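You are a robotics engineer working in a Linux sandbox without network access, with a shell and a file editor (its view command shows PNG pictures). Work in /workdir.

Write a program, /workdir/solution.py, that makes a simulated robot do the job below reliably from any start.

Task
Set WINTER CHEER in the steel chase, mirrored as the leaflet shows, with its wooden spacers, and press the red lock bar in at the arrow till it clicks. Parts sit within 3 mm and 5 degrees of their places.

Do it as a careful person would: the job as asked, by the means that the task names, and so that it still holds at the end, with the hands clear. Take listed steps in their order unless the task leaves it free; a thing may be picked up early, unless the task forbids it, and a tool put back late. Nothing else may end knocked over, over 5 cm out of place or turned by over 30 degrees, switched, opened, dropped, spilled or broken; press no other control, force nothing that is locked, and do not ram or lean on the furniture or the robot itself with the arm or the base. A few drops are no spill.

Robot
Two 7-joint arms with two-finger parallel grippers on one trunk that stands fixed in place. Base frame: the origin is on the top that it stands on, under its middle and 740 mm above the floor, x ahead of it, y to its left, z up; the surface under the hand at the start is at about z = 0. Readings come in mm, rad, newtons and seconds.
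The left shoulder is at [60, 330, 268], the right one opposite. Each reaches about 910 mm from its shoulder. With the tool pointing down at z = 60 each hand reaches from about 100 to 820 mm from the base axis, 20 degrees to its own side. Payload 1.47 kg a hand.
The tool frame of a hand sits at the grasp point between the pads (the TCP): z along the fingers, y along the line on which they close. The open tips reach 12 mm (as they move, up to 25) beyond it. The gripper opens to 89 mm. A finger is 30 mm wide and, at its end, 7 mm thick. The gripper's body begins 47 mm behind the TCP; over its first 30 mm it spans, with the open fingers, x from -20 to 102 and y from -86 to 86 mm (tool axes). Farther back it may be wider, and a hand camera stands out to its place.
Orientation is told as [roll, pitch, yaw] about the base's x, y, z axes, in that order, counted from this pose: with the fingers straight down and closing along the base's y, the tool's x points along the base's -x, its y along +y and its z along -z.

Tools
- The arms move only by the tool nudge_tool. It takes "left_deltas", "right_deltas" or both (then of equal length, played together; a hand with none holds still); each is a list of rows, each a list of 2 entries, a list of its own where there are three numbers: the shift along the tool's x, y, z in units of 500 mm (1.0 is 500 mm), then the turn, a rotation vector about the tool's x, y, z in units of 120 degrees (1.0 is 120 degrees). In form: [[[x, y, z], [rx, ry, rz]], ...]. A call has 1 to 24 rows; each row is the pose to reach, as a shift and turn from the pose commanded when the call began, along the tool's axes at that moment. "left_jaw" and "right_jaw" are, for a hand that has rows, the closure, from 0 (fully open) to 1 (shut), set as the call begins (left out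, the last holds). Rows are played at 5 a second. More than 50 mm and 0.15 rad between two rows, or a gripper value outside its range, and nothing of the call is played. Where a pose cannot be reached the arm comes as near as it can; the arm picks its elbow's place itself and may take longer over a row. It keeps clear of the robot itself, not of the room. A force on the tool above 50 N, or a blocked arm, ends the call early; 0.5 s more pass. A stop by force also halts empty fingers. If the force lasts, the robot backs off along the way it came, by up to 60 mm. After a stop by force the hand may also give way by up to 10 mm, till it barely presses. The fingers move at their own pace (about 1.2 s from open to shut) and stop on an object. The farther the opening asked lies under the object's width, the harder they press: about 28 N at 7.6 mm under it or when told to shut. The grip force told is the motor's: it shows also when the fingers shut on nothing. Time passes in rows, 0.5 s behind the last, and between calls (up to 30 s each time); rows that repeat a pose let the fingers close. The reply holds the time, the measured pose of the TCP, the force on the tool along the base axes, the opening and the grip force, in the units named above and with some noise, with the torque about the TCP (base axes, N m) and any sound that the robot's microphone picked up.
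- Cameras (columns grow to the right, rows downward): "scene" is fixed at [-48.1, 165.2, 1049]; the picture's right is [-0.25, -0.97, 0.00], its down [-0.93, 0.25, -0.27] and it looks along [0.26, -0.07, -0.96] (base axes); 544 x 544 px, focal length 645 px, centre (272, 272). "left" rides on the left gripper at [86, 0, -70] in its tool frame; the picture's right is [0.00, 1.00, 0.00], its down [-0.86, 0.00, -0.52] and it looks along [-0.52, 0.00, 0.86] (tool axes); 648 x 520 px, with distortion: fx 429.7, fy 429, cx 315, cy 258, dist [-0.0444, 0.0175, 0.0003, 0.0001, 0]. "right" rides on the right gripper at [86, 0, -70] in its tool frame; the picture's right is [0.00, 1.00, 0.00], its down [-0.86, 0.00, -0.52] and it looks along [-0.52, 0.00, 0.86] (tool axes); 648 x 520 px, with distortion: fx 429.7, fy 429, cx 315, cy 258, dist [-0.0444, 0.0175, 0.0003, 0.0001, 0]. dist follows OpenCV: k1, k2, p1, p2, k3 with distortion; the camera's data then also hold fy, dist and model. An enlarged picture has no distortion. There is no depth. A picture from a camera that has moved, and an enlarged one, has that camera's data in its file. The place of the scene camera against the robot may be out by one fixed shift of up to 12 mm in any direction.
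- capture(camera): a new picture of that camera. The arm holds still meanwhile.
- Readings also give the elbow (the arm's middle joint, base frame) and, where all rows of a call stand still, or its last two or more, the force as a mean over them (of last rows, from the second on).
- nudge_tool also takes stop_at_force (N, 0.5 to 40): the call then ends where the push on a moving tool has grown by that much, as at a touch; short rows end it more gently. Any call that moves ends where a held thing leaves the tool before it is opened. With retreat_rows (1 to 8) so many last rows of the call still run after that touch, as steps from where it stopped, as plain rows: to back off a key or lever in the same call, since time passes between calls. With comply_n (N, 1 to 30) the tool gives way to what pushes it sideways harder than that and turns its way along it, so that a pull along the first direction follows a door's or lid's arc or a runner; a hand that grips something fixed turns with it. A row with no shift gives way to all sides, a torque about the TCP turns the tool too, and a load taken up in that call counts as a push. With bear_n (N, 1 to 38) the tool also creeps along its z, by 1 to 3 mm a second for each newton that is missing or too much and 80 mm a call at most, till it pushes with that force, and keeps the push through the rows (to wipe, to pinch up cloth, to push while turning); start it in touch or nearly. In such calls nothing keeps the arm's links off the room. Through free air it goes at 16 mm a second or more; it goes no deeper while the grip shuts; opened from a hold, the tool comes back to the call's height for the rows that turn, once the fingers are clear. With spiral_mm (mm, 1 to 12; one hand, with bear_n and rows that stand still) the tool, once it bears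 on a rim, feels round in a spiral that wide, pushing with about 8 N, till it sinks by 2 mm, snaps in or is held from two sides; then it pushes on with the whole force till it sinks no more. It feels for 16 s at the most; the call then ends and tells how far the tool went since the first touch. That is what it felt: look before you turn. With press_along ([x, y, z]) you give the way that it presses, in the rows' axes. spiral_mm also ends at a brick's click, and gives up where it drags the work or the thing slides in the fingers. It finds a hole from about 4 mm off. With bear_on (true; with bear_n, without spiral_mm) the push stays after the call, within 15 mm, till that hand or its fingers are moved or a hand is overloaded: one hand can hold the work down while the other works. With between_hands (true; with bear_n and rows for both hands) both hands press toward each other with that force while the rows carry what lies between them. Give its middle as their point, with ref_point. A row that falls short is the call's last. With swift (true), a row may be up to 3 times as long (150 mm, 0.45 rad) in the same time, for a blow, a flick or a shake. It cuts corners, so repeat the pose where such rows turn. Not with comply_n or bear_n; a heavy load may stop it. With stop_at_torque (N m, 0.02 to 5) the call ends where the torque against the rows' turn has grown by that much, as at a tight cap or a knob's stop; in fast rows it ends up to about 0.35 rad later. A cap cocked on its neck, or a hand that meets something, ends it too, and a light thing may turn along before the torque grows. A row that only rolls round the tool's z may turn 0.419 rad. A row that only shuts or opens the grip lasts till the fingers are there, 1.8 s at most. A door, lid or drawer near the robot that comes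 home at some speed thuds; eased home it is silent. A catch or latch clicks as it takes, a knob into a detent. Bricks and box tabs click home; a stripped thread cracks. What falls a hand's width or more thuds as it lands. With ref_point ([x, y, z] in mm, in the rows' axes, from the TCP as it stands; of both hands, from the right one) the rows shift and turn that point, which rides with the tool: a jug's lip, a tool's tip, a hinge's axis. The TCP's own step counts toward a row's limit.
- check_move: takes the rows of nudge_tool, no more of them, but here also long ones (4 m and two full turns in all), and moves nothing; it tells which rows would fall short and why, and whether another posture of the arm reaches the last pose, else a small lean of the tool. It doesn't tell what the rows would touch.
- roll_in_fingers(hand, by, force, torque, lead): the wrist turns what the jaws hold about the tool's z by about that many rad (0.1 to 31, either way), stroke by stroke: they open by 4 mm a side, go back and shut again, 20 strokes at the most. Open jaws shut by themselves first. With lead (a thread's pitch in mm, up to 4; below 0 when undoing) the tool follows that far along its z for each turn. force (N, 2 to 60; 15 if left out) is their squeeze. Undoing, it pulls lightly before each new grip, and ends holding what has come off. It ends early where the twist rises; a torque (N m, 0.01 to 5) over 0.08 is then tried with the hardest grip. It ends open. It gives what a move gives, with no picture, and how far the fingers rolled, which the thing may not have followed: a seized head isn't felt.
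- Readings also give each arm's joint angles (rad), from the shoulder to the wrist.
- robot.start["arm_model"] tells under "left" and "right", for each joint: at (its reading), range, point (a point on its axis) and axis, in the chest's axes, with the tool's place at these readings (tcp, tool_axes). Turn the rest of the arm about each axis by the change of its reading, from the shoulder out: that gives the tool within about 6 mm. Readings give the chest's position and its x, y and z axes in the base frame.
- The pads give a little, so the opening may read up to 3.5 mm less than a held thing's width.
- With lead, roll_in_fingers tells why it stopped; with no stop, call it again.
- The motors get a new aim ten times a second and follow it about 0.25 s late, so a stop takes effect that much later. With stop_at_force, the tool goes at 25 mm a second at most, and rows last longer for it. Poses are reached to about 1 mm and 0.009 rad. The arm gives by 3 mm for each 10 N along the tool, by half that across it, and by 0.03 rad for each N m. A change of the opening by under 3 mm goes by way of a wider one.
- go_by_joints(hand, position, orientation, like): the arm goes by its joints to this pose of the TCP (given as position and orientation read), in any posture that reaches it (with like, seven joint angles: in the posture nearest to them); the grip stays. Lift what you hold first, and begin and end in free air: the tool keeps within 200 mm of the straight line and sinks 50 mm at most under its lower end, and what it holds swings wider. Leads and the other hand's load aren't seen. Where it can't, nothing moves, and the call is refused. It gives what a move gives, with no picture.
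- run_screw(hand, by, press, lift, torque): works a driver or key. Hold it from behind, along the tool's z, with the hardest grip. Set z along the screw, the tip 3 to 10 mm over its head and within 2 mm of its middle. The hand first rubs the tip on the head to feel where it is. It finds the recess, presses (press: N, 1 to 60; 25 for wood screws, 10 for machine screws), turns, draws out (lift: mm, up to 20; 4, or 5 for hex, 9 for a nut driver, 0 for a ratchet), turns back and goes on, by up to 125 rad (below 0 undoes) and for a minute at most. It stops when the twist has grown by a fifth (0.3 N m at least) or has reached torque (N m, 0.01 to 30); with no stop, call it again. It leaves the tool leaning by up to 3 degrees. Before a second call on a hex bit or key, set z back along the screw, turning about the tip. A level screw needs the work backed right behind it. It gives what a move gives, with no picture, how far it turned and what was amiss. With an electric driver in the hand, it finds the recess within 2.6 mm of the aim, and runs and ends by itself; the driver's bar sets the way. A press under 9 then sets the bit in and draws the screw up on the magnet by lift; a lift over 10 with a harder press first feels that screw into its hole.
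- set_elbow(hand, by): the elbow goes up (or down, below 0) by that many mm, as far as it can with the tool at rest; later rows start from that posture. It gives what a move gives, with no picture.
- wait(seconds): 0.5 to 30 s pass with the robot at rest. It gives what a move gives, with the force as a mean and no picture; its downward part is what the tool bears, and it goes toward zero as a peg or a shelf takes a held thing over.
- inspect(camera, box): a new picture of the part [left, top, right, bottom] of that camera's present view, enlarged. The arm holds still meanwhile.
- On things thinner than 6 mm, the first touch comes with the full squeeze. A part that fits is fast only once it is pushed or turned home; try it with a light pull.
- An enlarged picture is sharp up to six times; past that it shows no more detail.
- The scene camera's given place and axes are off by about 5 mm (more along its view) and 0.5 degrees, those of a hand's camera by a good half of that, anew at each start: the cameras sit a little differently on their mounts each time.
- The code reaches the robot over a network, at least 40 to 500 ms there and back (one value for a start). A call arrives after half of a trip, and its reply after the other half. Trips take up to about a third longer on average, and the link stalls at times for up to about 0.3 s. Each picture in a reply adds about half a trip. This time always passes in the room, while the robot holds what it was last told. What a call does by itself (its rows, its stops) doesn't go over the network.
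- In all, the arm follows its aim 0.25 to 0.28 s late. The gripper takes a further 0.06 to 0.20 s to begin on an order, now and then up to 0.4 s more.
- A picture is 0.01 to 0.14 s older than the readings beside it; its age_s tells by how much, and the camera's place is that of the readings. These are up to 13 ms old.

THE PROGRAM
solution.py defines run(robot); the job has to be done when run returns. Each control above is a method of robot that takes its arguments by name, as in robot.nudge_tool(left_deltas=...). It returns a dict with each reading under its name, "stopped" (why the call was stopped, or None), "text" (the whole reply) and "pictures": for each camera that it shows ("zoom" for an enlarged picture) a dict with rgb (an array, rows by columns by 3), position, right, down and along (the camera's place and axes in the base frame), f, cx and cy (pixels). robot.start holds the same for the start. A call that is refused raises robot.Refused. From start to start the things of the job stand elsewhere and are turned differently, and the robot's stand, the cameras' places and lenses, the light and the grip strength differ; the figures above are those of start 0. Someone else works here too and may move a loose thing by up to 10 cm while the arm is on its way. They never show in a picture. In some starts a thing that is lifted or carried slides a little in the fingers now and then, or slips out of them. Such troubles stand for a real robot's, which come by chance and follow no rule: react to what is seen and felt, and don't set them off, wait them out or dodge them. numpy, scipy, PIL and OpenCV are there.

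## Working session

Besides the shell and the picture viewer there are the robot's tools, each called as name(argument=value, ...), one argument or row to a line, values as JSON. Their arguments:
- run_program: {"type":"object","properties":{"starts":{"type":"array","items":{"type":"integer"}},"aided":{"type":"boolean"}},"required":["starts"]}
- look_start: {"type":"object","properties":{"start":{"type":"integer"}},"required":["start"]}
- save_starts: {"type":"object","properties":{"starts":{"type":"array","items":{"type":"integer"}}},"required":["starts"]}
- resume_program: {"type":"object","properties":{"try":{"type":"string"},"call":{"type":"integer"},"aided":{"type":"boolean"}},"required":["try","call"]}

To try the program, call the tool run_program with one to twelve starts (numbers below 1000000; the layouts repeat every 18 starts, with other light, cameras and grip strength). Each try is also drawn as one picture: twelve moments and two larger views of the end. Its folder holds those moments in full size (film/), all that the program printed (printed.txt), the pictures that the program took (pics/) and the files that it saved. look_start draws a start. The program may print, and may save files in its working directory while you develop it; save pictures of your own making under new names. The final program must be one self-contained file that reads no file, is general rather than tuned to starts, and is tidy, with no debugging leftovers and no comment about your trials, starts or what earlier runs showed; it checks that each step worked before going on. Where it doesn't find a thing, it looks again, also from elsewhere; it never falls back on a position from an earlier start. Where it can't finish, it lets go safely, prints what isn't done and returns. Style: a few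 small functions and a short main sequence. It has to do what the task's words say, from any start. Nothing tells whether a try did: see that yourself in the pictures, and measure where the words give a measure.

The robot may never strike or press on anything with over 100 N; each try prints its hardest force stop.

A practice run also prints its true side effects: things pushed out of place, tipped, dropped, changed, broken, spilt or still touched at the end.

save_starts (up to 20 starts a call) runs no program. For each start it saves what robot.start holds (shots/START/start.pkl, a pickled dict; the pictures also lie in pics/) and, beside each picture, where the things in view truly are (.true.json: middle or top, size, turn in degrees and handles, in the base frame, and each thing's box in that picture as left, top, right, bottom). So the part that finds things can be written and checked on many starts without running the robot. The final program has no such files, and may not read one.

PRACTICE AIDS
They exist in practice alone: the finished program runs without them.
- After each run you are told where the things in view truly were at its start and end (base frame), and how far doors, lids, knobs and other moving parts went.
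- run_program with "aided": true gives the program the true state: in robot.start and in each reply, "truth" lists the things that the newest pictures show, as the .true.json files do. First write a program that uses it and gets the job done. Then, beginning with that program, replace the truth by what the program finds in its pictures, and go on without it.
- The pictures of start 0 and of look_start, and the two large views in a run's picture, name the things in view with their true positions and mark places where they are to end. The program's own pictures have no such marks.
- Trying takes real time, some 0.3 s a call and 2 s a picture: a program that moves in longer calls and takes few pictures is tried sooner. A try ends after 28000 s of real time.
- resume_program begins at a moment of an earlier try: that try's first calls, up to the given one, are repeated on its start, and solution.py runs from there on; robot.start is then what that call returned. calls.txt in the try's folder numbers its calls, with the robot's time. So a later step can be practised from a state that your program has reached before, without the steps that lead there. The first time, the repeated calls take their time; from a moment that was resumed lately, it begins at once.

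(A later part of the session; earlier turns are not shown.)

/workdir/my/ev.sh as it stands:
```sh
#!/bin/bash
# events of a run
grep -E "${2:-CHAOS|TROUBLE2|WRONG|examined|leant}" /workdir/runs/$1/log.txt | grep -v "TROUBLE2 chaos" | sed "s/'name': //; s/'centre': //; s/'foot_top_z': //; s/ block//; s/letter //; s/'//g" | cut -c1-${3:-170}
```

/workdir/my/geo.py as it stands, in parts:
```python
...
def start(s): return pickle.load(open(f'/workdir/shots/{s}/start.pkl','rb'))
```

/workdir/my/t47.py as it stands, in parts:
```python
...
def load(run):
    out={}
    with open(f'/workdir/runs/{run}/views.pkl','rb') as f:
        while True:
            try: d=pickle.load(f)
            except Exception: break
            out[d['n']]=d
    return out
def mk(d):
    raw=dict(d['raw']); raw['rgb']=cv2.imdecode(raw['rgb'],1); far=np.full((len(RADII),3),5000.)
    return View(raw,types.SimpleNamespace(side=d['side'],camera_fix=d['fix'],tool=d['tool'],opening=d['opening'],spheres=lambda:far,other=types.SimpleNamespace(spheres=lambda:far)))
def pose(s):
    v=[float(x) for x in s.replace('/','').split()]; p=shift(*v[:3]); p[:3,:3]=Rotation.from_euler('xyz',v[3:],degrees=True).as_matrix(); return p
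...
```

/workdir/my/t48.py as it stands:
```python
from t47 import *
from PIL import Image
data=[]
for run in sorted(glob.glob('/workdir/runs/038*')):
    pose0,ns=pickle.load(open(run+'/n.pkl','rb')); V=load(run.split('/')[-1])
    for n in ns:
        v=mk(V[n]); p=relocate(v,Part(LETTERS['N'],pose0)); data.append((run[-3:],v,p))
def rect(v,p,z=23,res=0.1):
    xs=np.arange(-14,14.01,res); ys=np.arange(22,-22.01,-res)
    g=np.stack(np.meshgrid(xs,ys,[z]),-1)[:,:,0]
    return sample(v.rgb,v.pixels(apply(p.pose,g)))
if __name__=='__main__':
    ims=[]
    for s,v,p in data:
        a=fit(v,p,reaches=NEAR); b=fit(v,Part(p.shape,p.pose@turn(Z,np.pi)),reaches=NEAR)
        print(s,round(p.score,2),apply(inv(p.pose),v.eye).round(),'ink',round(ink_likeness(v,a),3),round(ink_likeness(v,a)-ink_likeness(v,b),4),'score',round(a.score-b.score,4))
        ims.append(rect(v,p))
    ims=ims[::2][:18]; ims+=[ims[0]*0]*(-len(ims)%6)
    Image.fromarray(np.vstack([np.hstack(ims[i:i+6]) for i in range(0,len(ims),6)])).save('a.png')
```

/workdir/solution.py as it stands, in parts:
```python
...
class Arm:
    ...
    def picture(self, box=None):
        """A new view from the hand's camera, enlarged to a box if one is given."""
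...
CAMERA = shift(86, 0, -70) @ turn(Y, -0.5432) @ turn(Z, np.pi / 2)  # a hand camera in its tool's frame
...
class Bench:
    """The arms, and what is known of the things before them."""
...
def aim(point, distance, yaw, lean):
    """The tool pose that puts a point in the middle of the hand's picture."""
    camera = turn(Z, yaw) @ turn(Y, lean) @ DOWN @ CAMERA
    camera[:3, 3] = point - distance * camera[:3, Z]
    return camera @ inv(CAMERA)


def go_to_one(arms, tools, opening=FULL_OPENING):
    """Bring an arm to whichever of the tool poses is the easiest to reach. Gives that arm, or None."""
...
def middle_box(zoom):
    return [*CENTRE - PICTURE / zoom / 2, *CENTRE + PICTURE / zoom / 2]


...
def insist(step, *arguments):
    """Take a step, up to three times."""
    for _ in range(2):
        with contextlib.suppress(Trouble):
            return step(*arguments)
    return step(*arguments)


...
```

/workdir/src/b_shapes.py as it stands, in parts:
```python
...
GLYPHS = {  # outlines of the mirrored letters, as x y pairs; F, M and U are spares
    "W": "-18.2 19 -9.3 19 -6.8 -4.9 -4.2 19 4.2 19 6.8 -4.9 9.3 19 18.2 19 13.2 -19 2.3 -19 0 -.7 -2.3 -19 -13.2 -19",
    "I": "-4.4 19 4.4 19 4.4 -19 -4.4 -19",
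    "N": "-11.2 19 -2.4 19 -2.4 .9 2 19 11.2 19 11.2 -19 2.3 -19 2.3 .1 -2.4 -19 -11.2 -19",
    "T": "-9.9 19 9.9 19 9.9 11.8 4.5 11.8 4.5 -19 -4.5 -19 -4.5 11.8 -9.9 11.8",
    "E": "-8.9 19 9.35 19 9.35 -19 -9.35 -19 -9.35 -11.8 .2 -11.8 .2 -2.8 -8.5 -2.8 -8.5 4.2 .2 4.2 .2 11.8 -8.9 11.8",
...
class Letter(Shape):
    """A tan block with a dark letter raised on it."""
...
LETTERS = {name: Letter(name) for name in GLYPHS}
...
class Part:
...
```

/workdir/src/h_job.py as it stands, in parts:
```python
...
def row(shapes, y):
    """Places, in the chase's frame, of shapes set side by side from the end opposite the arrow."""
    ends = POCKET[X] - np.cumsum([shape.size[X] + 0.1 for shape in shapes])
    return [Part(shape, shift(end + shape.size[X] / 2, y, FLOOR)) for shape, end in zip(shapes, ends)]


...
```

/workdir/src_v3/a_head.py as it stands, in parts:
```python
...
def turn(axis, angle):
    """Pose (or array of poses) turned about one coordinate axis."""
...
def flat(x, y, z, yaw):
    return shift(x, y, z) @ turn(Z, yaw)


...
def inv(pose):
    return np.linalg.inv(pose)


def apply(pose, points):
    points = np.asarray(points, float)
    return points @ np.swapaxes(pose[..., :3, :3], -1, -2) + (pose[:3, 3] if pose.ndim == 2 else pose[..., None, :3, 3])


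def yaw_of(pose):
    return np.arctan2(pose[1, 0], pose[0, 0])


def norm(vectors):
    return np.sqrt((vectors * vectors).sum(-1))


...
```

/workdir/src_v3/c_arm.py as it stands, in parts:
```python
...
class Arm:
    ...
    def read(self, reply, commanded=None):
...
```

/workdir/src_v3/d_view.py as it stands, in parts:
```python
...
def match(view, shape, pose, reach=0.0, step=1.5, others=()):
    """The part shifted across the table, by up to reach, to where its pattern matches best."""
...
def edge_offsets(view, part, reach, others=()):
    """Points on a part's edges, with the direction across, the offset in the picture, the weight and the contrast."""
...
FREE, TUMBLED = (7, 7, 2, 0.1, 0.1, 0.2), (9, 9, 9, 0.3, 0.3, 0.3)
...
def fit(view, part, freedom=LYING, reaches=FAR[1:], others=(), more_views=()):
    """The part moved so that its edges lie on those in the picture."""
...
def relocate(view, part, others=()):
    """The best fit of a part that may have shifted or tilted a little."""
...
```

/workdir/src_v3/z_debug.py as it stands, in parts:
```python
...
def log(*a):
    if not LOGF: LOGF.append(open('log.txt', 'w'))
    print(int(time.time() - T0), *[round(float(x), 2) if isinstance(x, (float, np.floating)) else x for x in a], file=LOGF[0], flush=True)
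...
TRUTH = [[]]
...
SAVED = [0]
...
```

run_program(
  starts=[165,171,179,180,181,182],
)

```text
start 165: the program ran to its end; ended at 985 s after 631 calls; force stops 0; side effects: none; picture: runs/039_start165/film.png
truly, at the start (base frame, mm): steel chase middle [262.0, 40.0, 8.0], turned -90.0 degrees; letter w block middle [525.0, -276.0, 10.0], turned 71.0 degrees; letter i block middle [201.0, -108.0, 12.0], turned 107.0 degrees; letter n block middle [324.0, -310.0, 11.0], turned -16.0 degrees; letter t block middle [109.0, -36.0, 10.0], turned -172.0 degrees; letter e block middle [340.0, 206.0, 12.0], turned -171.0 degrees; letter r block middle [182.0, -235.0, 12.0], turned -85.0 degrees; spacing block middle [198.0, 197.0, 9.0], turned 60.0 degrees; letter c block middle [278.0, -240.0, 12.0], turned 4.0 degrees; letter h block middle [417.0, 123.0, 12.0], turned 29.0 degrees; letter e block middle [481.0, 309.0, 10.0], turned -109.0 degrees; letter e block middle [385.0, -258.0, 12.0], turned 155.0 degrees; letter r block middle [66.0, 119.0, 10.0], turned -76.0 degrees; spacing block middle [414.0, 51.0, 9.0], turned 144.0 degrees; spacing bar middle [365.0, 43.0, 8.0], turned -88.0 degrees; lock bar middle [348.0, 353.0, 10.0], turned 97.0 degrees
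truly, at the end (base frame, mm): steel chase middle [262.0, 40.0, 8.0], turned -90.0 degrees; letter w block middle [293.0, -25.0, 20.0], turned -90.0 degrees; letter i block middle [293.0, 2.0, 20.0], turned -90.0 degrees; letter n block middle [293.0, 22.0, 20.0], turned 90.0 degrees; letter t block middle [293.0, 47.0, 20.0], turned -90.0 degrees; letter e block middle [293.0, 70.0, 20.0], turned -90.0 degrees; letter r block middle [293.0, 95.0, 20.0], turned -90.0 degrees; spacing block middle [232.0, 102.0, 17.0], turned -90.0 degrees; letter c block middle [232.0, -18.0, 20.0], turned -90.0 degrees; letter h block middle [233.0, 8.0, 20.0], turned -90.0 degrees; letter e block middle [232.0, 33.0, 20.0], turned -90.0 degrees; letter e block middle [232.0, 56.0, 20.0], turned -90.0 degrees; letter r block middle [232.0, 81.0, 20.0], turned -90.0 degrees; spacing block middle [232.0, -38.0, 17.0], turned -90.0 degrees; spacing bar middle [263.0, 32.0, 16.0], turned 90.0 degrees; lock bar middle [262.0, 125.0, 18.0], turned -90.0 degrees

start 171: the program ran to its end; ended at 843 s after 580 calls; force stops 0; side effects: none; picture: runs/039_start171/film.png
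truly, at the start (base frame, mm): steel chase middle [321.0, -23.0, 8.0], turned -91.0 degrees; letter w block middle [429.0, -249.0, 12.0], turned 80.0 degrees; letter i block middle [488.0, 30.0, 12.0], turned 56.0 degrees; letter n block middle [194.0, -341.0, 10.0], turned -174.0 degrees; letter t block middle [168.0, -139.0, 10.0], turned 76.0 degrees; letter e block middle [323.0, 157.0, 12.0], turned -88.0 degrees; letter r block middle [264.0, -370.0, 10.0], turned 99.0 degrees; spacing block middle [179.0, 164.0, 7.0], turned 105.0 degrees; letter c block middle [527.0, -288.0, 10.0], turned 45.0 degrees; letter h block middle [434.0, 128.0, 12.0], turned -68.0 degrees; letter e block middle [533.0, 256.0, 10.0], turned -37.0 degrees; letter e block middle [310.0, -288.0, 12.0], turned -97.0 degrees; letter r block middle [405.0, 218.0, 12.0], turned -99.0 degrees; spacing block middle [251.0, -172.0, 9.0], turned 94.0 degrees; spacing bar middle [426.0, 4.0, 8.0], turned -94.0 degrees; lock bar middle [392.0, 304.0, 10.0], turned -100.0 degrees
truly, at the end (base frame, mm): steel chase middle [321.0, -23.0, 8.0], turned -91.0 degrees; letter w block middle [351.0, -89.0, 20.0], turned -91.0 degrees; letter i block middle [351.0, -62.0, 20.0], turned 89.0 degrees; letter n block middle [352.0, -42.0, 20.0], turned -91.0 degrees; letter t block middle [352.0, -17.0, 20.0], turned -91.0 degrees; letter e block middle [291.0, -30.0, 20.0], turned -91.0 degrees; letter r block middle [292.0, 18.0, 20.0], turned -91.0 degrees; spacing block middle [289.0, -101.0, 17.0], turned -91.0 degrees; letter c block middle [290.0, -81.0, 20.0], turned -91.0 degrees; letter h block middle [290.0, -54.0, 20.0], turned -91.0 degrees; letter e block middle [292.0, -7.0,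 20.0], turned -91.0 degrees; letter e block middle [352.0, 7.0, 20.0], turned -91.0 degrees; letter r block middle [353.0, 32.0, 20.0], turned -91.0 degrees; spacing block middle [292.0, 39.0, 17.0], turned -91.0 degrees; spacing bar middle [322.0, -31.0, 16.0], turned 89.0 degrees; lock bar middle [323.0, 62.0, 18.0], turned -91.0 degrees

start 179: the program ran to its end; ended at 956 s after 612 calls; force stops 0; side effects: none; picture: runs/039_start179/film.png
truly, at the start (base frame, mm): steel chase middle [250.0, -5.0, 8.0], turned -79.0 degrees; letter w block middle [87.0, -204.0, 10.0], turned 10.0 degrees; letter i block middle [422.0, 81.0, 12.0], turned 57.0 degrees; letter n block middle [290.0, -300.0, 11.0], turned 66.0 degrees; letter t block middle [429.0, -240.0, 12.0], turned -176.0 degrees; letter e block middle [340.0, 250.0, 12.0], turned 96.0 degrees; letter r block middle [372.0, -173.0, 12.0], turned 62.0 degrees; spacing block middle [405.0, 272.0, 9.0], turned -123.0 degrees; letter c block middle [148.0, 175.0, 10.0], turned 19.0 degrees; letter h block middle [273.0, 153.0, 12.0], turned 139.0 degrees; letter e block middle [115.0, 244.0, 10.0], turned -50.0 degrees; letter e block middle [88.0, -133.0, 10.0], turned -179.0 degrees; letter r block middle [62.0, 119.0, 10.0], turned -120.0 degrees; spacing block middle [304.0, -150.0, 9.0], turned 64.0 degrees; spacing bar middle [369.0, 59.0, 8.0], turned 87.0 degrees; lock bar middle [402.0, 348.0, 10.0], turned -101.0 degrees
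truly, at the end (base frame, mm): steel chase middle [250.0, -5.0, 8.0], turned -79.0 degrees; letter w block middle [292.0, -64.0, 20.0], turned -79.0 degrees; letter i block middle [287.0, -37.0, 20.0], turned -79.0 degrees; letter n block middle [283.0, -17.0, 20.0], turned -79.0 degrees; letter t block middle [279.0, 8.0, 20.0], turned -79.0 degrees; letter e block middle [274.0, 30.0, 20.0], turned -79.0 degrees; letter r block middle [213.0, 29.0, 20.0], turned -79.0 degrees; spacing block middle [209.0, 50.0, 17.0], turned 100.0 degrees; letter c block middle [231.0, -68.0, 20.0], turned -79.0 degrees; letter h block middle [226.0, -42.0, 20.0], turned -79.0 degrees; letter e block middle [217.0, 5.0, 20.0], turned -79.0 degrees; letter e block middle [221.0, -18.0, 20.0], turned -79.0 degrees; letter r block middle [270.0, 55.0, 20.0], turned -79.0 degrees; spacing block middle [234.0, -88.0, 17.0], turned -79.0 degrees; spacing bar middle [252.0, -13.0, 16.0], turned -79.0 degrees; lock bar middle [234.0, 79.0, 18.0], turned -79.0 degrees

start 180: the program ran to its end; ended at 935 s after 616 calls; force stops 0; side effects: none; picture: runs/039_start180/film.png
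truly, at the start (base frame, mm): steel chase middle [321.0, 0.0, 8.0], turned -89.0 degrees; letter w block middle [443.0, -65.0, 12.0], turned 94.0 degrees; letter i block middle [86.0, 188.0, 10.0], turned 178.0 degrees; letter n block middle [79.0, -114.0, 10.0], turned -92.0 degrees; letter t block middle [193.0, -28.0, 10.0], turned 134.0 degrees; letter e block middle [105.0, 48.0, 10.0], turned 87.0 degrees; letter r block middle [363.0, -199.0, 12.0], turned 58.0 degrees; spacing block middle [202.0, 149.0, 8.0], turned 85.0 degrees; letter c block middle [428.0, -214.0, 12.0], turned -97.0 degrees; letter h block middle [193.0, 210.0, 10.0], turned 82.0 degrees; letter e block middle [449.0, 380.0, 12.0], turned 70.0 degrees; letter e block middle [312.0, -317.0, 10.0], turned 76.0 degrees; letter r block middle [469.0, 237.0, 12.0], turned -2.0 degrees; spacing block middle [183.0, -142.0, 7.0], turned 77.0 degrees; spacing bar middle [329.0, 143.0, 8.0], turned -179.0 degrees; lock bar middle [378.0, 269.0, 10.0], turned -21.0 degrees
truly, at the end (base frame, mm): steel chase middle [321.0, 0.0, 8.0], turned -89.0 degrees; letter w block middle [352.0, -65.0, 20.0], turned -89.0 degrees; letter i block middle [352.0, -37.0, 20.0], turned 91.0 degrees; letter n block middle [352.0, -17.0, 20.0], turned -89.0 degrees; letter t block middle [351.0, 8.0, 20.0], turned -89.0 degrees; letter e block middle [290.0, 16.0, 20.0], turned -89.0 degrees; letter r block middle [351.0, 56.0, 20.0], turned -89.0 degrees; spacing block middle [292.0, -78.0, 17.0], turned -89.0 degrees; letter c block middle [292.0, -58.0, 20.0], turned -89.0 degrees; letter h block middle [291.0, -32.0, 20.0], turned -89.0 degrees; letter e block middle [291.0, -7.0, 20.0], turned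 -89.0 degrees; letter e block middle [351.0, 32.0, 20.0], turned -89.0 degrees; letter r block middle [290.0, 40.0, 20.0], turned -89.0 degrees; spacing block middle [289.0, 61.0, 17.0], turned -89.0 degrees; spacing bar middle [321.0, -8.0, 16.0], turned 91.0 degrees; lock bar middle [319.0, 86.0, 18.0], turned -89.0 degrees

start 181: the program ran to its end; ended at 1521 s after 951 calls; force stops 0; side effects: none; picture: runs/039_start181/film.png
truly, at the start (base frame, mm): steel chase middle [274.0, -6.0, 8.0], turned -91.0 degrees; letter w block middle [387.0, -276.0, 12.0], turned -81.0 degrees; letter i block middle [174.0, 151.0, 12.0], turned 142.0 degrees; letter n block middle [159.0, -29.0, 11.0], turned 85.0 degrees; letter t block middle [149.0, -113.0, 11.0], turned -130.0 degrees; letter e block middle [502.0, 243.0, 10.0], turned 37.0 degrees; letter r block middle [278.0, -197.0, 12.0], turned 170.0 degrees; spacing block middle [145.0, 41.0, 7.0], turned -135.0 degrees; letter c block middle [77.0, -91.0, 10.0], turned -83.0 degrees; letter h block middle [437.0, 64.0, 12.0], turned -47.0 degrees; letter e block middle [399.0, 288.0, 12.0], turned 67.0 degrees; letter e block middle [157.0, -286.0, 11.0], turned 61.0 degrees; letter r block middle [91.0, -18.0, 10.0], turned 64.0 degrees; spacing block middle [176.0, -421.0, 7.0], turned 107.0 degrees; spacing bar middle [403.0, -55.0, 8.0], turned -70.0 degrees; lock bar middle [338.0, 187.0, 10.0], turned 129.0 degrees
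truly, at the end (base frame, mm): steel chase middle [274.0, -6.0, 8.0], turned -91.0 degrees; letter w block middle [304.0, -72.0, 20.0], turned -91.0 degrees; letter i block middle [304.0, -45.0, 20.0], turned -91.0 degrees; letter n block middle [305.0, -24.0, 20.0], turned -91.0 degrees; letter t block middle [305.0, 1.0, 20.0], turned -91.0 degrees; letter e block middle [245.0, 11.0, 20.0], turned -91.0 degrees; letter r block middle [307.0, 50.0, 20.0], turned -91.0 degrees; spacing block middle [243.0, -83.0, 17.0], turned 89.0 degrees; letter c block middle [243.0, -63.0, 20.0], turned -91.0 degrees; letter h block middle [243.0, -37.0, 20.0], turned -91.0 degrees; letter e block middle [306.0, 25.0, 20.0], turned -91.0 degrees; letter e block middle [245.0, -12.0, 20.0], turned -91.0 degrees; letter r block middle [246.0, 35.0, 20.0], turned -91.0 degrees; spacing block middle [246.0, 56.0, 17.0], turned -91.0 degrees; spacing bar middle [275.0, -14.0, 16.0], turned 89.0 degrees; lock bar middle [276.0, 80.0, 18.0], turned -91.0 degrees

start 182: the program ran to its end; ended at 945 s after 617 calls; force stops 0; side effects: none; picture: runs/039_start182/film.png
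truly, at the start (base frame, mm): steel chase middle [315.0, 32.0, 8.0], turned -91.0 degrees; letter w block middle [355.0, -153.0, 12.0], turned -80.0 degrees; letter i block middle [520.0, 378.0, 10.0], turned -133.0 degrees; letter n block middle [114.0, -51.0, 10.0], turned 19.0 degrees; letter t block middle [184.0, 119.0, 10.0], turned -174.0 degrees; letter e block middle [193.0, 227.0, 10.0], turned 166.0 degrees; letter r block middle [277.0, -337.0, 10.0], turned -180.0 degrees; spacing block middle [415.0, 225.0, 9.0], turned -36.0 degrees; letter c block middle [200.0, -166.0, 11.0], turned 92.0 degrees; letter h block middle [465.0, -59.0, 12.0], turned -87.0 degrees; letter e block middle [465.0, 295.0, 12.0], turned -131.0 degrees; letter e block middle [467.0, 97.0, 12.0], turned 131.0 degrees; letter r block middle [350.0, 178.0, 12.0], turned 33.0 degrees; spacing block middle [251.0, -284.0, 9.0], turned -80.0 degrees; spacing bar middle [414.0, 46.0, 8.0], turned -91.0 degrees; lock bar middle [374.0, 327.0, 10.0], turned 131.0 degrees
truly, at the end (base frame, mm): steel chase middle [315.0, 32.0, 8.0], turned -91.0 degrees; letter w block middle [344.0, -34.0, 20.0], turned -91.0 degrees; letter i block middle [345.0, -7.0, 20.0], turned -91.0 degrees; letter n block middle [345.0, 13.0, 20.0], turned -91.0 degrees; letter t block middle [346.0, 38.0, 20.0], turned -91.0 degrees; letter e block middle [285.0, 25.0, 20.0], turned -91.0 degrees; letter r block middle [286.0, 73.0, 20.0], turned -91.0 degrees; spacing block middle [283.0, -46.0, 17.0], turned 89.0 degrees; letter c block middle [283.0, -26.0, 20.0], turned -91.0 degrees; letter h block middle [284.0, 1.0, 20.0], turned -91.0 degrees; letter e block middle [346.0, 62.0, 20.0],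 turned -91.0 degrees; letter e block middle [285.0, 48.0, 20.0], turned -91.0 degrees; letter r block middle [347.0, 87.0, 20.0], turned -91.0 degrees; spacing block middle [286.0, 94.0, 17.0], turned 90.0 degrees; spacing bar middle [315.0, 24.0, 16.0], turned 89.0 degrees; lock bar middle [317.0, 117.0, 18.0], turned -91.0 degrees
```

```bash
cd /workdir; for s in 165 171 179 180 181 182; do echo == $s; my/ev.sh 039_start$s "WAYUP|TROUBLE2|WRONG|SLIDE|PLAN N|confirm N|found N" 150; done
```

```text
== 165
68 found N(323.2 -306.9 -2.1 / -1.8 -0.1 164.1) 0.96 0.91; 
298 TROUBLE2 go_by_joints was refused for the right arm: it found no way there; nothing moved
362 WAYUP N(324.8 -309.3 -2.1 / -3.4 4.9 163.2) 0.96 0.76; [0.86 0.84] 
364 WAYUP N(323.5 -310.7 -3.1 / -2.0 1.2 164.1) 0.97 0.71; [1.71 1.66] 
367 WAYUP N(324.4 -309.2 -0.8 / -2.8 -0.5 163.5) 0.92 0.89; [2.61 2.55] 
369 WAYUP N(324.6 -309.0 -0.9 / -2.7 -0.5 163.6) 0.93 0.92; [3.54 3.49] 
369 PLAN N(323.2 -306.9 -2.1 / -1.8 -0.1 164.1) 0.96 0.91; right (-4.0 0.0 37.2 / 180.0 0.0 180.0) 1.14 direct
376 confirm N(324.1 -309.2 -1.0 / -2.8 -0.4 163.4) 0.93 0.89; 
378 confirm N(324.3 -309.2 -0.7 / -3.0 -0.4 163.4) 0.92 0.87; 
600 TROUBLE2 the E is not where it was seen
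== 171
170 found N(191.1 -341.9 -1.2 / 1.1 -0.0 -173.2) 0.97 0.79; 
307 WAYUP N(193.4 -341.1 -2.2 / 0.2 -0.0 -173.8) 0.94 0.85; [0.88 0.88] 
309 WAYUP N(193.4 -340.0 -3.9 / 2.4 1.1 -173.8) 0.95 0.80; [1.76 1.75] 
310 PLAN N(191.1 -341.9 -1.2 / 1.1 -0.0 -173.2) 0.97 0.79; left (-4.0 0.0 37.2 / 180.0 0.0 180.0) 3.53 direct
313 confirm N(194.1 -341.0 -2.0 / 0.1 0.3 -173.8) 0.93 0.88; 
315 confirm N(193.7 -341.0 -2.0 / -0.0 0.2 -173.8) 0.89 0.89; 
367 TROUBLE2 the hand does not get to the part
== 179
186 found N(292.3 -297.0 -1.8 / -1.5 -4.0 66.7) 0.97 0.91; 
347 WAYUP N(289.5 -299.7 -0.1 / 2.0 1.9 66.7) 0.90 0.77; [0.84 0.84] 
349 WAYUP N(290.6 -298.8 -0.4 / -1.7 -3.6 66.0) 0.94 0.93; [1.77 1.76] 
351 WAYUP N(290.2 -298.8 -0.3 / 1.7 -3.5 66.3) 0.89 0.75; [2.59 2.56] 
354 WAYUP N(290.3 -298.6 -0.3 / 1.6 -3.8 66.2) 0.94 0.91; [3.51 3.47] 
354 PLAN N(292.3 -297.0 -1.8 / -1.5 -4.0 66.7) 0.97 0.91; left (-4.0 -0.0 37.2 / 180.0 0.0 -0.0) 1.7 direct
358 confirm N(289.9 -298.4 -0.7 / 1.7 -4.3 66.3) 0.93 0.94; 
361 confirm N(290.3 -298.5 -0.4 / 1.9 -3.9 66.4) 0.92 0.88; 
641 TROUBLE2 the R is not where it was seen
== 180
102 found N(82.1 -113.9 -1.8 / 0.3 -0.6 -91.8) 0.97 0.97; 
168 found N(77.7 -111.4 -1.5 / -0.2 -1.4 -91.8) 0.95 0.89; 
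327 WAYUP N(78.9 -113.6 -2.4 / -0.2 0.2 -92.0) 0.96 0.94; [0.95 0.93] 
330 WAYUP N(79.0 -113.8 -2.3 / 0.1 -0.3 -92.0) 0.94 0.91; [1.87 1.86] 
332 WAYUP N(78.8 -114.5 -3.3 / -0.3 -6.2 -91.9) 0.92 0.74; [2.7  2.73] 
335 WAYUP N(78.9 -113.5 -2.2 / -0.2 0.2 -92.0) 0.95 0.95; [3.65 3.63] 
335 PLAN N(77.7 -111.4 -1.5 / -0.2 -1.4 -91.8) 0.95 0.89; left (-4.0 -0.0 37.2 / 180.0 0.0 -0.0) 2.0 direct
337 confirm N(78.6 -113.6 -2.0 / -0.0 -0.2 -91.7) 0.96 0.93; 
339 confirm N(78.9 -113.8 -1.9 / 0.0 0.0 -92.0) 0.93 0.93; 
== 181
125 found N(159.2 -28.8 -1.3 / -2.9 -0.2 85.0) 0.96 0.98; 
443 WAYUP N(160.2 -29.0 -0.8 / -4.2 -0.0 84.8) 0.97 0.94; [0.95 0.94] 
449 WAYUP N(159.5 -28.6 -0.5 / -3.5 -0.4 85.1) 0.97 0.78; [1.83 1.81] 
451 WAYUP N(160.0 -28.9 -0.4 / -3.9 0.0 84.9) 0.90 0.80; [2.68 2.63] 
456 WAYUP N(160.0 -28.7 -0.4 / -4.2 -0.1 84.9) 0.95 0.95; [3.64 3.55] 
457 PLAN N(159.2 -28.8 -1.3 / -2.9 -0.2 85.0) 0.96 0.98; left (-0.0 -0.0 34.2 / -180.0 0.0 -90.0) 2.22 (416.0 -51.0 0.0 / 0.0 0.0 -90.0)
464 confirm N(159.9 -28.7 -0.3 / -3.8 -0.1 85.1) 0.95 0.91; 
466 confirm N(160.1 -28.8 -0.3 / -4.1 -0.3 85.1) 0.96 0.89; 
482 PLAN N(416.2 -50.5 0.1 / -0.1 -0.1 -89.8) 0.96 0.98; left (-4.0 -0.0 37.2 / 180.0 0.0 -0.0) 1.16 direct
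486 confirm N(415.8 -50.3 0.0 / 0.1 -0.0 -89.8) 0.96 0.97; 
488 confirm N(416.1 -50.1 0.0 / -0.1 0.2 -90.1) 0.94 0.95; 
867 TROUBLE2 go_by_joints was refused for the left arm: it found no way there; nothing moved
874 TROUBLE2 go_by_joints was refused for the left arm: it found no way there; nothing moved
== 182
98 found N(115.2 -52.1 -1.0 / 0.5 0.1 19.3) 0.97 0.97; 
320 WAYUP N(114.1 -51.6 -2.1 / -0.1 0.6 19.5) 0.95 0.91; [0.92 0.91] 
323 WAYUP N(114.3 -50.6 -2.4 / 0.5 -0.3 19.5) 0.96 0.83; [1.82 1.81] 
325 WAYUP N(114.0 -51.5 -2.0 / 0.3 0.5 19.4) 0.93 0.79; [2.67 2.65] 
330 WAYUP N(114.9 -52.0 -1.0 / 1.3 0.7 18.9) 0.00 0.11; [2.67 2.65] 
332 PLAN N(115.2 -52.1 -1.0 / 0.5 0.1 19.3) 0.97 0.97; left (-0.0 -0.0 34.2 / -180.0 0.0 -90.0) 3.68 (445.0 19.0 0.0 / 0.0 0.0 -90.0)
338 confirm N(114.3 -51.2 -2.0 / 0.0 -0.1 19.4) 0.93 0.83; 
340 confirm N(114.9 -51.8 -1.8 / 0.1 -0.1 19.4) 0.94 0.90; 
355 PLAN N(443.4 19.4 0.6 / -0.2 -0.1 -89.8) 0.97 0.97; left (-4.0 -0.0 37.2 / 180.0 0.0 -0.0) 1.12 direct
361 found N(460.4 -21.0 0.3 / 0.4 -0.2 -88.1) 0.96 0.92; 
362 TROUBLE2 the N is not where it was seen
369 WAYUP N(460.0 -21.3 0.1 / -0.1 -0.9 -88.3) 0.92 0.96; [0.93 0.92] 
371 WAYUP N(459.9 -21.3 -0.2 / 0.3 -0.1 -88.2) 0.90 0.92; [1.84 1.81] 
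376 WAYUP N(459.7 -20.8 0.2 / -0.1 0.3 -88.0) 0.93 0.90; [2.76 2.7 ] 
378 WAYUP N(460.0 -20.7 0.3 / 0.2 0.3 -88.1) 0.92 0.93; [3.68 3.59] 
378 PLAN N(460.4 -21.0 0.3 / 0.4 -0.2 -88.1) 0.96 0.92; left (-4.0 -0.0 37.2 / 180.0 0.0 -0.0) 1.32 direct
381 confirm N(459.9 -20.9 0.1 / 0.2 -0.3 -88.0) 0.95 0.95; 
383 confirm N(459.8 -20.7 0.1 / 0.2 -0.3 -88.0) 0.92 0.94; 
```

```bash
cd /workdir/my; cat ../src/x_probe.py; cat > t50.py <<'E'
from t48 import *
for run in sorted(glob.glob('/workdir/runs/038*')):
    pose0,ns=pickle.load(open(run+'/n.pkl','rb')); print(run, np.degrees(yaw_of(pose0)).round(), pose0[:3,3].round())
ims=[]
for run in ['039_start165','039_start179','039_start182']:
    L=open(f'/workdir/runs/{run}/log.txt').read().split('\n'); V=load(run); row=[]
    for i,l in enumerate(L):
        m=re.match(r'\d+ WAYUP N\((.*?)\)',l)
        if m:
            v=mk(V[int(L[i-1].split()[-1])]); p=Part(LETTERS['N'],pose(m.group(1))); row.append(rect(v,p)); print(run,apply(inv(p.pose),v.eye).round())
    ims.append(np.hstack(row[-4:]))
Image.fromarray(np.vstack(ims)).save('a.png')
E
python3 t50.py
```

```text
def run(robot):
    bench = Bench(robot)
    arm = bench.arms[1]
    for y in (39.6, 0):
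      for yaw in (111, 90):
        tool = flat(200, y, 120, np.radians(yaw)) @ turn(X, np.pi)
        arm.travel(arm.best_posture([tool], 50)[1])
        arm.set_opening(49)
        goals = [shift(z=-40) @ tool] + [shift(-40 - 3 * k, 0, -76) @ tool for k in range(20)]
        rows = [(np.reshape(untwist(inv(arm.commanded) @ g), (2, 3)) / [[500], [np.radians(120)]]).tolist() for g in goals]
        r = robot.check_move(right_deltas=rows)
        print(y, yaw, [(k + 1, round(g[0, 3]), round(arm.clearance(postures('right', g), 50).max())) for k, g in enumerate(goals)][1:14:2], r['text'][:260])
/workdir/runs/038_start156 42.0 [ 84. -89.  -2.]
/workdir/runs/038_start161 66.0 [ 290. -300.   -2.]
/workdir/runs/038_start165 -16.0 [ 324. -310.   -2.]
/workdir/runs/038_start169 63.0 [  61. -169.   -2.]
/workdir/runs/038_start170 52.0 [129.  -9.  -2.]
/workdir/runs/038_start171 -174.0 [ 194. -341.   -2.]
039_start165 [-90. -46. 157.]
039_start165 [ -45. -113.  142.]
039_start165 [107.  39. 146.]
039_start165 [ 36.  72. 168.]
039_start179 [-85. -26. 163.]
039_start179 [-25. -85. 165.]
039_start179 [115. -44. 140.]
039_start179 [-32. 111. 145.]
039_start182 [-82.  34. 168.]
039_start182 [ -45. -106.  150.]
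039_start182 [106. -46. 149.]
039_start182 [-47. 109. 141.]
039_start182 [-105.   45.  146.]
039_start182 [ -45. -105.  145.]
039_start182 [106.  44. 148.]
039_start182 [ 34.  82. 167.]
```

View /workdir/my/a.png

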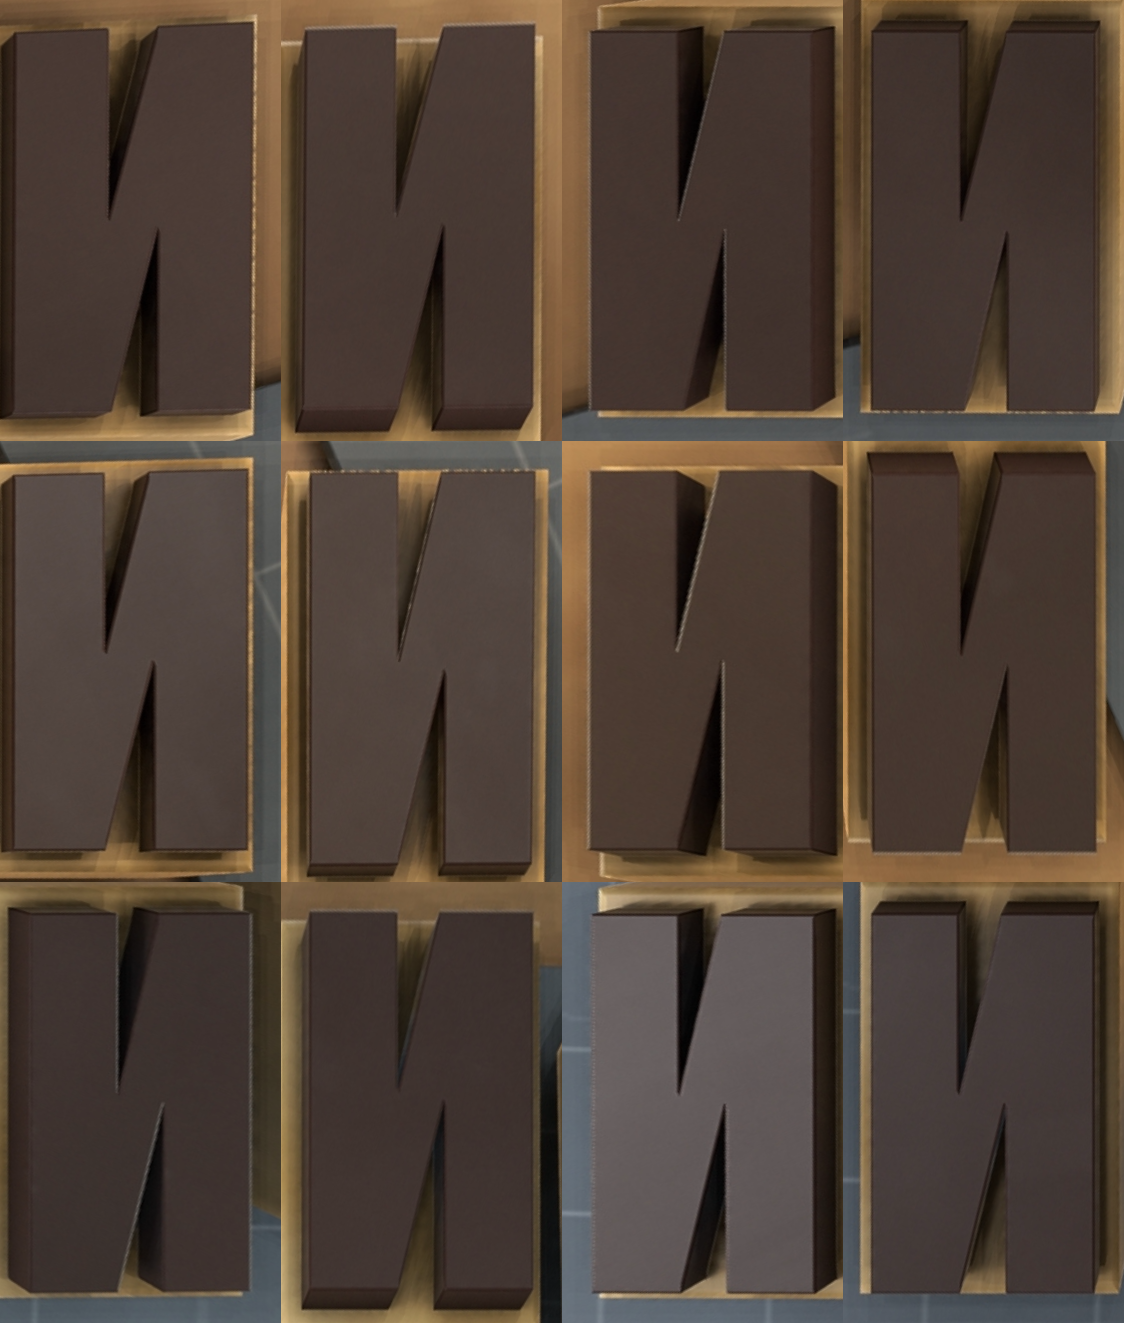

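```bash
cd /workdir/my; cat > t51.py <<'E'
from t48 import *
import collections
TR={'165':-16,'171':-174,'179':66,'180':-92,'181':85,'182':None}
D=[('38_'+s,v,p) for s,v,p in data]
for s,y in TR.items():
    run='039_start'+s
    L=open(f'/workdir/runs/{run}/log.txt').read().split('\n'); V=load(run)
    for i,l in enumerate(L):
        m=re.match(r'\d+ WAYUP N\((.*?)\) (\S+)',l)
        if m and float(m.group(2))>.5:
            v=mk(V[int(L[i-1].split()[-1])]); p=Part(LETTERS['N'],pose(m.group(1)))
            if y is not None and np.cos(yaw_of(p.pose)-np.radians(y))<0: p.pose=p.pose@turn(Z,np.pi)
            D.append(('39_'+s,v,p))
if __name__=='__main__':
    R=collections.defaultdict(list)
    for s,v,p in D:
        out=[]
        for first in (0,np.pi):
            q=relocate(v,Part(p.shape,flat(*p.pose[:3,3].round()+(1,-1,0),yaw_of(p.pose)+first)))
            ms=[]
            for way in (first,first+np.pi):
                f=fit(v,Part(q.shape,q.pose@turn(Z,way)),FREE,(1,.7,.5,.35,.35))
                pts,ac,off,w,c=edge_offsets(v,f,0.35)
                ms.append((f.score,f.support,-np.average(np.minimum(abs(off),.2),weights=w*c)))
            out+=list(np.subtract(*ms))
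        R[s].append(out)
    for s in R: print(s,len(R[s]),(np.sum(R[s],0)*100).round(1),(np.array(R[s])>0).sum(0))
E
python3 t51.py
```

```text
38_156 6 [17.7 29.   3.6 16.7 25.9  3.9] [5 5 5 5 5 5]
38_161 8 [ 9.8  9.6  0.6  1.9 -4.1 -0.4] [5 5 5 5 4 4]
38_165 8 [12.3 24.9  4.1  8.7 19.   4. ] [5 5 5 5 5 5]
38_169 7 [22.6 39.1  6.  18.2 29.9  4.8] [6 6 6 5 5 6]
38_170 5 [24.1 26.3  4.2 15.8 22.7  3.1] [5 5 5 5 5 4]
38_171 4 [5.3 9.6 2.  3.8 6.6 1.8] [3 3 3 2 3 3]
39_165 4 [12.1 20.4  3.9  9.8 15.4  3.1] [3 3 3 3 3 3]
39_171 2 [ 0.1 -2.1 -0.7  1.3  2.   0.1] [1 0 0 1 1 1]
39_179 4 [ 6.4 10.9  1.   1.5  2.  -0.5] [2 3 3 2 2 2]
39_180 4 [ 8.1 10.3  2.   7.5  9.   2.1] [3 3 4 3 2 4]
39_181 4 [11.  16.7  2.2 10.7 16.2  2.4] [4 4 4 4 4 4]
39_182 7 [7.5 9.6 1.6 4.8 4.2 1.2] [3 3 4 3 3 4]
```

```bash
cd /workdir/my; cat > t52.py <<'E'
from t51 import *
o=np.array(GLYPHS['N'].split(),float).reshape(-1,2)
for it in range(3):
    GLYPHS['N']=' '.join(map(str,o.ravel())); sh=Letter('N')
    rows=collections.defaultdict(list)
    for s,v,p in D:
        f=fit(v,Part(sh,p.pose),FREE,(1.6,1,.7,.5,.35,.35))
        if f.support<.6: continue
        pts,ac,off,w,c=edge_offsets(v,f,0.35)
        loc=apply(inv(f.pose),pts); eye=apply(inv(f.pose),v.eye); got=apply(inv(f.pose),pts+ac*off[:,None])
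        got=eye+(got-eye)*((23-eye[2])/(got[:,2]-eye[2]))[:,None]
        for l,g,cc in zip(loc,got,c):
            if abs(l[2]-23)<.01 and cc>.9:
                d=[abs(np.linalg.norm(l[:2]-a)+np.linalg.norm(l[:2]-b)-np.linalg.norm(a-b)) for a,b in zip(o,np.roll(o,-1,0))]
                rows[int(np.argmin(d))].append(g[:2])
    lines=[]
    for k in range(len(o)):
        g=np.float32(rows[k]); vx,vy,x,y=cv2.fitLine(g,cv2.DIST_L1,0,.001,.001).ravel(); lines.append(np.array([vy,-vx,vx*y-vy*x]))
        print(k,len(g),np.median(abs(np.c_[g,np.ones(len(g))]@lines[-1])).round(3),end='; ')
    o=np.array([(lambda c:c[:2]/c[2])(np.cross(lines[k-1],lines[k])) for k in range(len(o))]); print('\n',o.round(2).ravel())
E
python3 t52.py
```

```text
0 139 0.029; 1 286 0.073; 2 279 0.112; 3 140 0.037; 4 646 0.026; 5 128 0.04; 6 269 0.094; 7 287 0.095; 8 126 0.023; 9 589 0.029; 
 [-11.22  19.02  -2.37  19.05  -2.24   2.05   1.85  19.05  11.25  19.04  11.22 -19.05   2.25 -19.05   2.13  -1.39  -2.31 -19.04 -11.24 -19.03]
0 138 0.035; 1 253 0.055; 2 256 0.07; 3 140 0.029; 4 646 0.018; 5 128 0.043; 6 240 0.071; 7 288 0.073; 8 126 0.03; 9 589 0.022; 
 [-11.24  19.07  -2.38  19.09  -2.22   2.28   1.84  19.07  11.27  19.08  11.24 -19.09   2.25 -19.08   2.1   -1.7   -2.31 -19.07 -11.25 -19.05]
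0 137 0.031; 1 253 0.055; 2 256 0.069; 3 140 0.028; 4 646 0.02; 5 128 0.045; 6 240 0.066; 7 255 0.075; 8 126 0.032; 9 589 0.022; 
 [-11.25  19.09  -2.38  19.11  -2.21   2.35   1.83  19.1   11.29  19.09  11.26 -19.11   2.25 -19.1    2.09  -1.78  -2.31 -19.08 -11.27 -19.08]
```

```bash
cd /workdir; ls -lt src | head -8; ls runs/038_start165; grep -l "n.pkl" src/*.py my/*.py runs/038_start165/*.py 2>/dev/null; cat src/build.sh; cat src/x_survey.py src/x_shapes.py
```

```text
total 156
-rw-r--r-- 1 agent agent 16629 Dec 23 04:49 h_job.py
-rw-r--r-- 1 agent agent 21174 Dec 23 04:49 e_find.py
-rw-r--r-- 1 agent agent  9686 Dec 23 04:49 b_shapes.py
-rw-r--r-- 1 agent agent    47 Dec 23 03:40 x_show.py
-rw-r--r-- 1 agent agent 12223 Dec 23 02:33 d_view.py
-rw-r--r-- 1 agent agent   690 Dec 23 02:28 x_probe.py
-rw-r--r-- 1 agent agent  9726 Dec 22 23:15 f_plan.py
calls.txt
film
film.png
log.txt
n.pkl
pics
printed.txt
solution.py
views.pkl
my/t48.py
my/t50.py
runs/038_start165/solution.py
#!/bin/bash
cd /workdir/src; cat "$@" > /workdir/solution.py
def lookouts(arms):
    out = []
    for arm, x, y, yaw, lean in itertools.product(arms, (130, 270, 410), (-480, -330, -170, 0, 170, 300), range(4), (0.35,)):
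        if abs(y - SHOULDERS[arm.side][Y]) > 350: continue
        camera = flat(x, y, 400, yaw * np.pi / 2) @ turn(Y, lean) @ DOWN @ shift(*-CAMERA[:3, 3]) @ CAMERA
        found = arm.best_posture([camera @ inv(CAMERA)], FULL_OPENING)
        if found:
            out.append((arm, found[1], camera, np.r_[arm_spheres(arm.side, found[1], FULL_OPENING), arm_spheres(arm.other.side, PARKED, FULL_OPENING)], found[0]))
    return out

def run(robot):
    room = Room()
    L, R = arms = Arm(robot, 'left', room), Arm(robot, 'right', room)
    L.other, R.other = R, L
    t = time.time()
    outs = lookouts(arms)
    cells = grid(np.arange(0, 560, 25), np.arange(-460, 410, 25), [20])
    sights = np.array([in_sight(o[2], o[3], cells) for o in outs])
    log(len(outs), time.time() - t, len(cells), sights.any(0).sum())
    todo = sights.any(0); last = L
    for i in range(9):
        gain = (sights & todo).sum(1) * np.array([(1.4 if o[0] is last else 1) / (1 + o[4] / 10) for o in outs])
        k = gain.argmax()
        if gain[k] < 2: break
        arm, joints = outs[k][:2]
        log('look', arm.side, outs[k][2][:3, 3], gain[k])
        try:
            t = time.time()
            arm.travel(joints); last = arm
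            log('travel', time.time() - t)
            keep('survey', arm.picture()); todo &= ~sights[k]
        except Trouble as e:
            print(e); sights[k] = False
def aim(arms, p, dist, leans, yaws, ray=(0, 0, 1)):
    best = None
    for arm, lean, yaw in itertools.product(arms, leans, yaws):
        cam = turn(Z, yaw) @ turn(Y, lean) @ DOWN @ CAMERA
        cam[:3, 3] = np.array(p) - dist * cam[:3, :3] @ ray / np.linalg.norm(ray)
        f = arm.best_posture([cam @ inv(CAMERA)], FULL_OPENING, like=arm.joints * .5 + PARKED * .5)
        if f and (best is None or f[0] < best[0]): best = f[0], arm, f[1]
    if best is None: print('no view', p, yaws); return
    best[1].travel(best[2]); best[1].nudge(np.zeros(6), rest=1)
    return best[1]
def zoom(arm, p, half, tag):
    l = apply(inv(arm.tool @ CAMERA), p); u = l[:2] / l[2] * FOCAL + CENTRE; h = max(half / l[2] * FOCAL, 44)
    keep(tag, arm.picture([u[0] - h * 1.24, u[1] - h, u[0] + h * 1.24, u[1] + h]), p=p)
def run(robot):
    room = Room(wall=shift(y=-485), leaflet=shift(480, 48), leaflet_half=215, mat=shift(310, 46))
    L, R = arms = Arm(robot, 'left', room), Arm(robot, 'right', room)
    L.other, R.other = R, L
    Y8 = np.arange(8) * np.pi / 4
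    for arm, items in ((R, dict(W=(525, -276), F=(388, -112), M=(228, -170), C=(278, -240), R=(182, -235), I=(201, -108), N=(324, -310), T=(109, -36))),
                       (L, dict(H=(417, 124), E=(340, 206), U=(222, 320), spacer=(414, 51), lock=(347, 353), bar=(365, 44), chase=(262, 40)))):
        for k, p in items.items():
            p = np.r_[p, 20]
            half = dict(lock=62, bar=85, chase=110).get(k, 33)
            for d in (230, 400) if half > 33 or k == 'H' else (300,):
                try:
                    if aim([arm], p, d, [0.543], Y8): zoom(arm, p, half, 'top ' + k)
                except Trouble as e: print(k, e)
        p = np.array([262, 133, 16.]) if arm is L else np.array([278, -240, 23.])
        for yaw, lean, d in ((-.5, 0, 160), (-1.5, 0, 160), (-1.5, .4, 250), (-2.5, 0, 160), (3, -.25, 200), (2, 0, 160), (2, 0, 300), (1.2, .3, 170)):
            try:
                if aim([arm], p, d, [lean], [yaw]): zoom(arm, p, 45, 'cal'); keep('calwide', arm.picture())
            except Trouble as e: print(yaw, e)
        keep('fingers', arm.picture([70, 130, 560, 520]))
        arm.set_opening(50); keep('fingers', arm.picture([170, 240, 460, 470])); arm.set_opening(89)
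```

```bash
cd /workdir; tail -28 runs/038_start165/solution.py
```

```text
def versus(arm, part):
    if not TRUTH[0]: return ''
    c = apply(part.pose, (0, 0, part.shape.size[Z] / 2))
    t = min(TRUTH[0], key=lambda t: np.linalg.norm(c[:2] - t['centre'][:2]))
    return f"TRUE {t['name']} d={c[:2] - t['centre'][:2]} yaw {t['yaw']} tilt {t['tilt']} z {t['foot_top_z']}"
SAVED = [0]
def keep(view, reply):
    if 'truth' in reply:
        t = reply['truth']; TRUTH[0] = t['things'] if isinstance(t, dict) else t
    d = {k: v for k, v in view.raw.items()}
    d['rgb'] = cv2.imencode('.jpg', d['rgb'], [cv2.IMWRITE_JPEG_QUALITY, 97, cv2.IMWRITE_JPEG_SAMPLING_FACTOR, cv2.IMWRITE_JPEG_SAMPLING_FACTOR_444])[1]
    SAVED[0] += 1
    with open('views.pkl', 'ab') as f: pickle.dump(dict(tag='', n=SAVED[0], raw=d, tool=view.tool, side=view.side, opening=view.opening, fix=view.fix, robot=view.robot, truth=TRUTH[0]), f)
    log('view', SAVED[0])

def run(robot):
    bench = Bench(robot)
    t = robot.start['truth']; t = t['things'] if isinstance(t, dict) else t
    n = [x for x in t if x['name'].startswith('letter n')][0]
    insist(measure_room, bench)
    part = Part(LETTERS['N'], flat(*n['centre'][:2], n['foot_top_z'][0], np.radians(n['yaw'])))
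    out = []
    for yaw in (0, 0.8, 1.6, 2.4, 3.1, 3.9, 4.7, 5.5):
        if arm := go_to_one(bench.arms, [aim(part.top, 170, yaw, 0)]) or go_to_one(bench.arms, [aim(part.top, 170, yaw, -0.2)]):
            view = arm.picture()
            zoom_on(arm, view, part.top, 32)
            out.append(SAVED[0])
    pickle.dump((part.pose, out), open('n.pkl', 'wb'))
```

```bash
cd /workdir; cat > src/x_n.py <<'E'

def run(robot):
    bench = Bench(robot)
    t = robot.start['truth']; t = t['things'] if isinstance(t, dict) else t
    n = [x for x in t if x['name'].startswith('letter n')]
    insist(measure_room, bench)
    n = (n or [x for x in TRUTH[0] if x['name'].startswith('letter n')])
    if not n: return
    n = n[0]
    part = Part(LETTERS['N'], flat(*n['centre'][:2], n['foot_top_z'][0], np.radians(n['yaw'])))
    out = []
    for yaws in ((0, 0.8, 1.6), (2.4, 3.1, 3.9), (4.7, 5.5)):
        if arm := go_to_one(bench.arms, [aim(part.top, 200, yaw, 0.54) for yaw in yaws]):
            view = arm.picture(middle_box(3.5))
            out.append(SAVED[0])
    pickle.dump((part.pose, out), open('n.pkl', 'wb'))
E
cd src; ./build.sh [a-w]_*.py z_debug.py x_n.py; cd ..; python3 -c "
from solution import *
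print((aim(np.zeros(3),200,0,0.54)@CAMERA).round(2))"
```

```text
[[ -0.     1.     0.    -0.64]
 [  1.     0.    -0.    -0.  ]
 [ -0.     0.    -1.   200.  ]
 [  0.     0.     0.     1.  ]]
```

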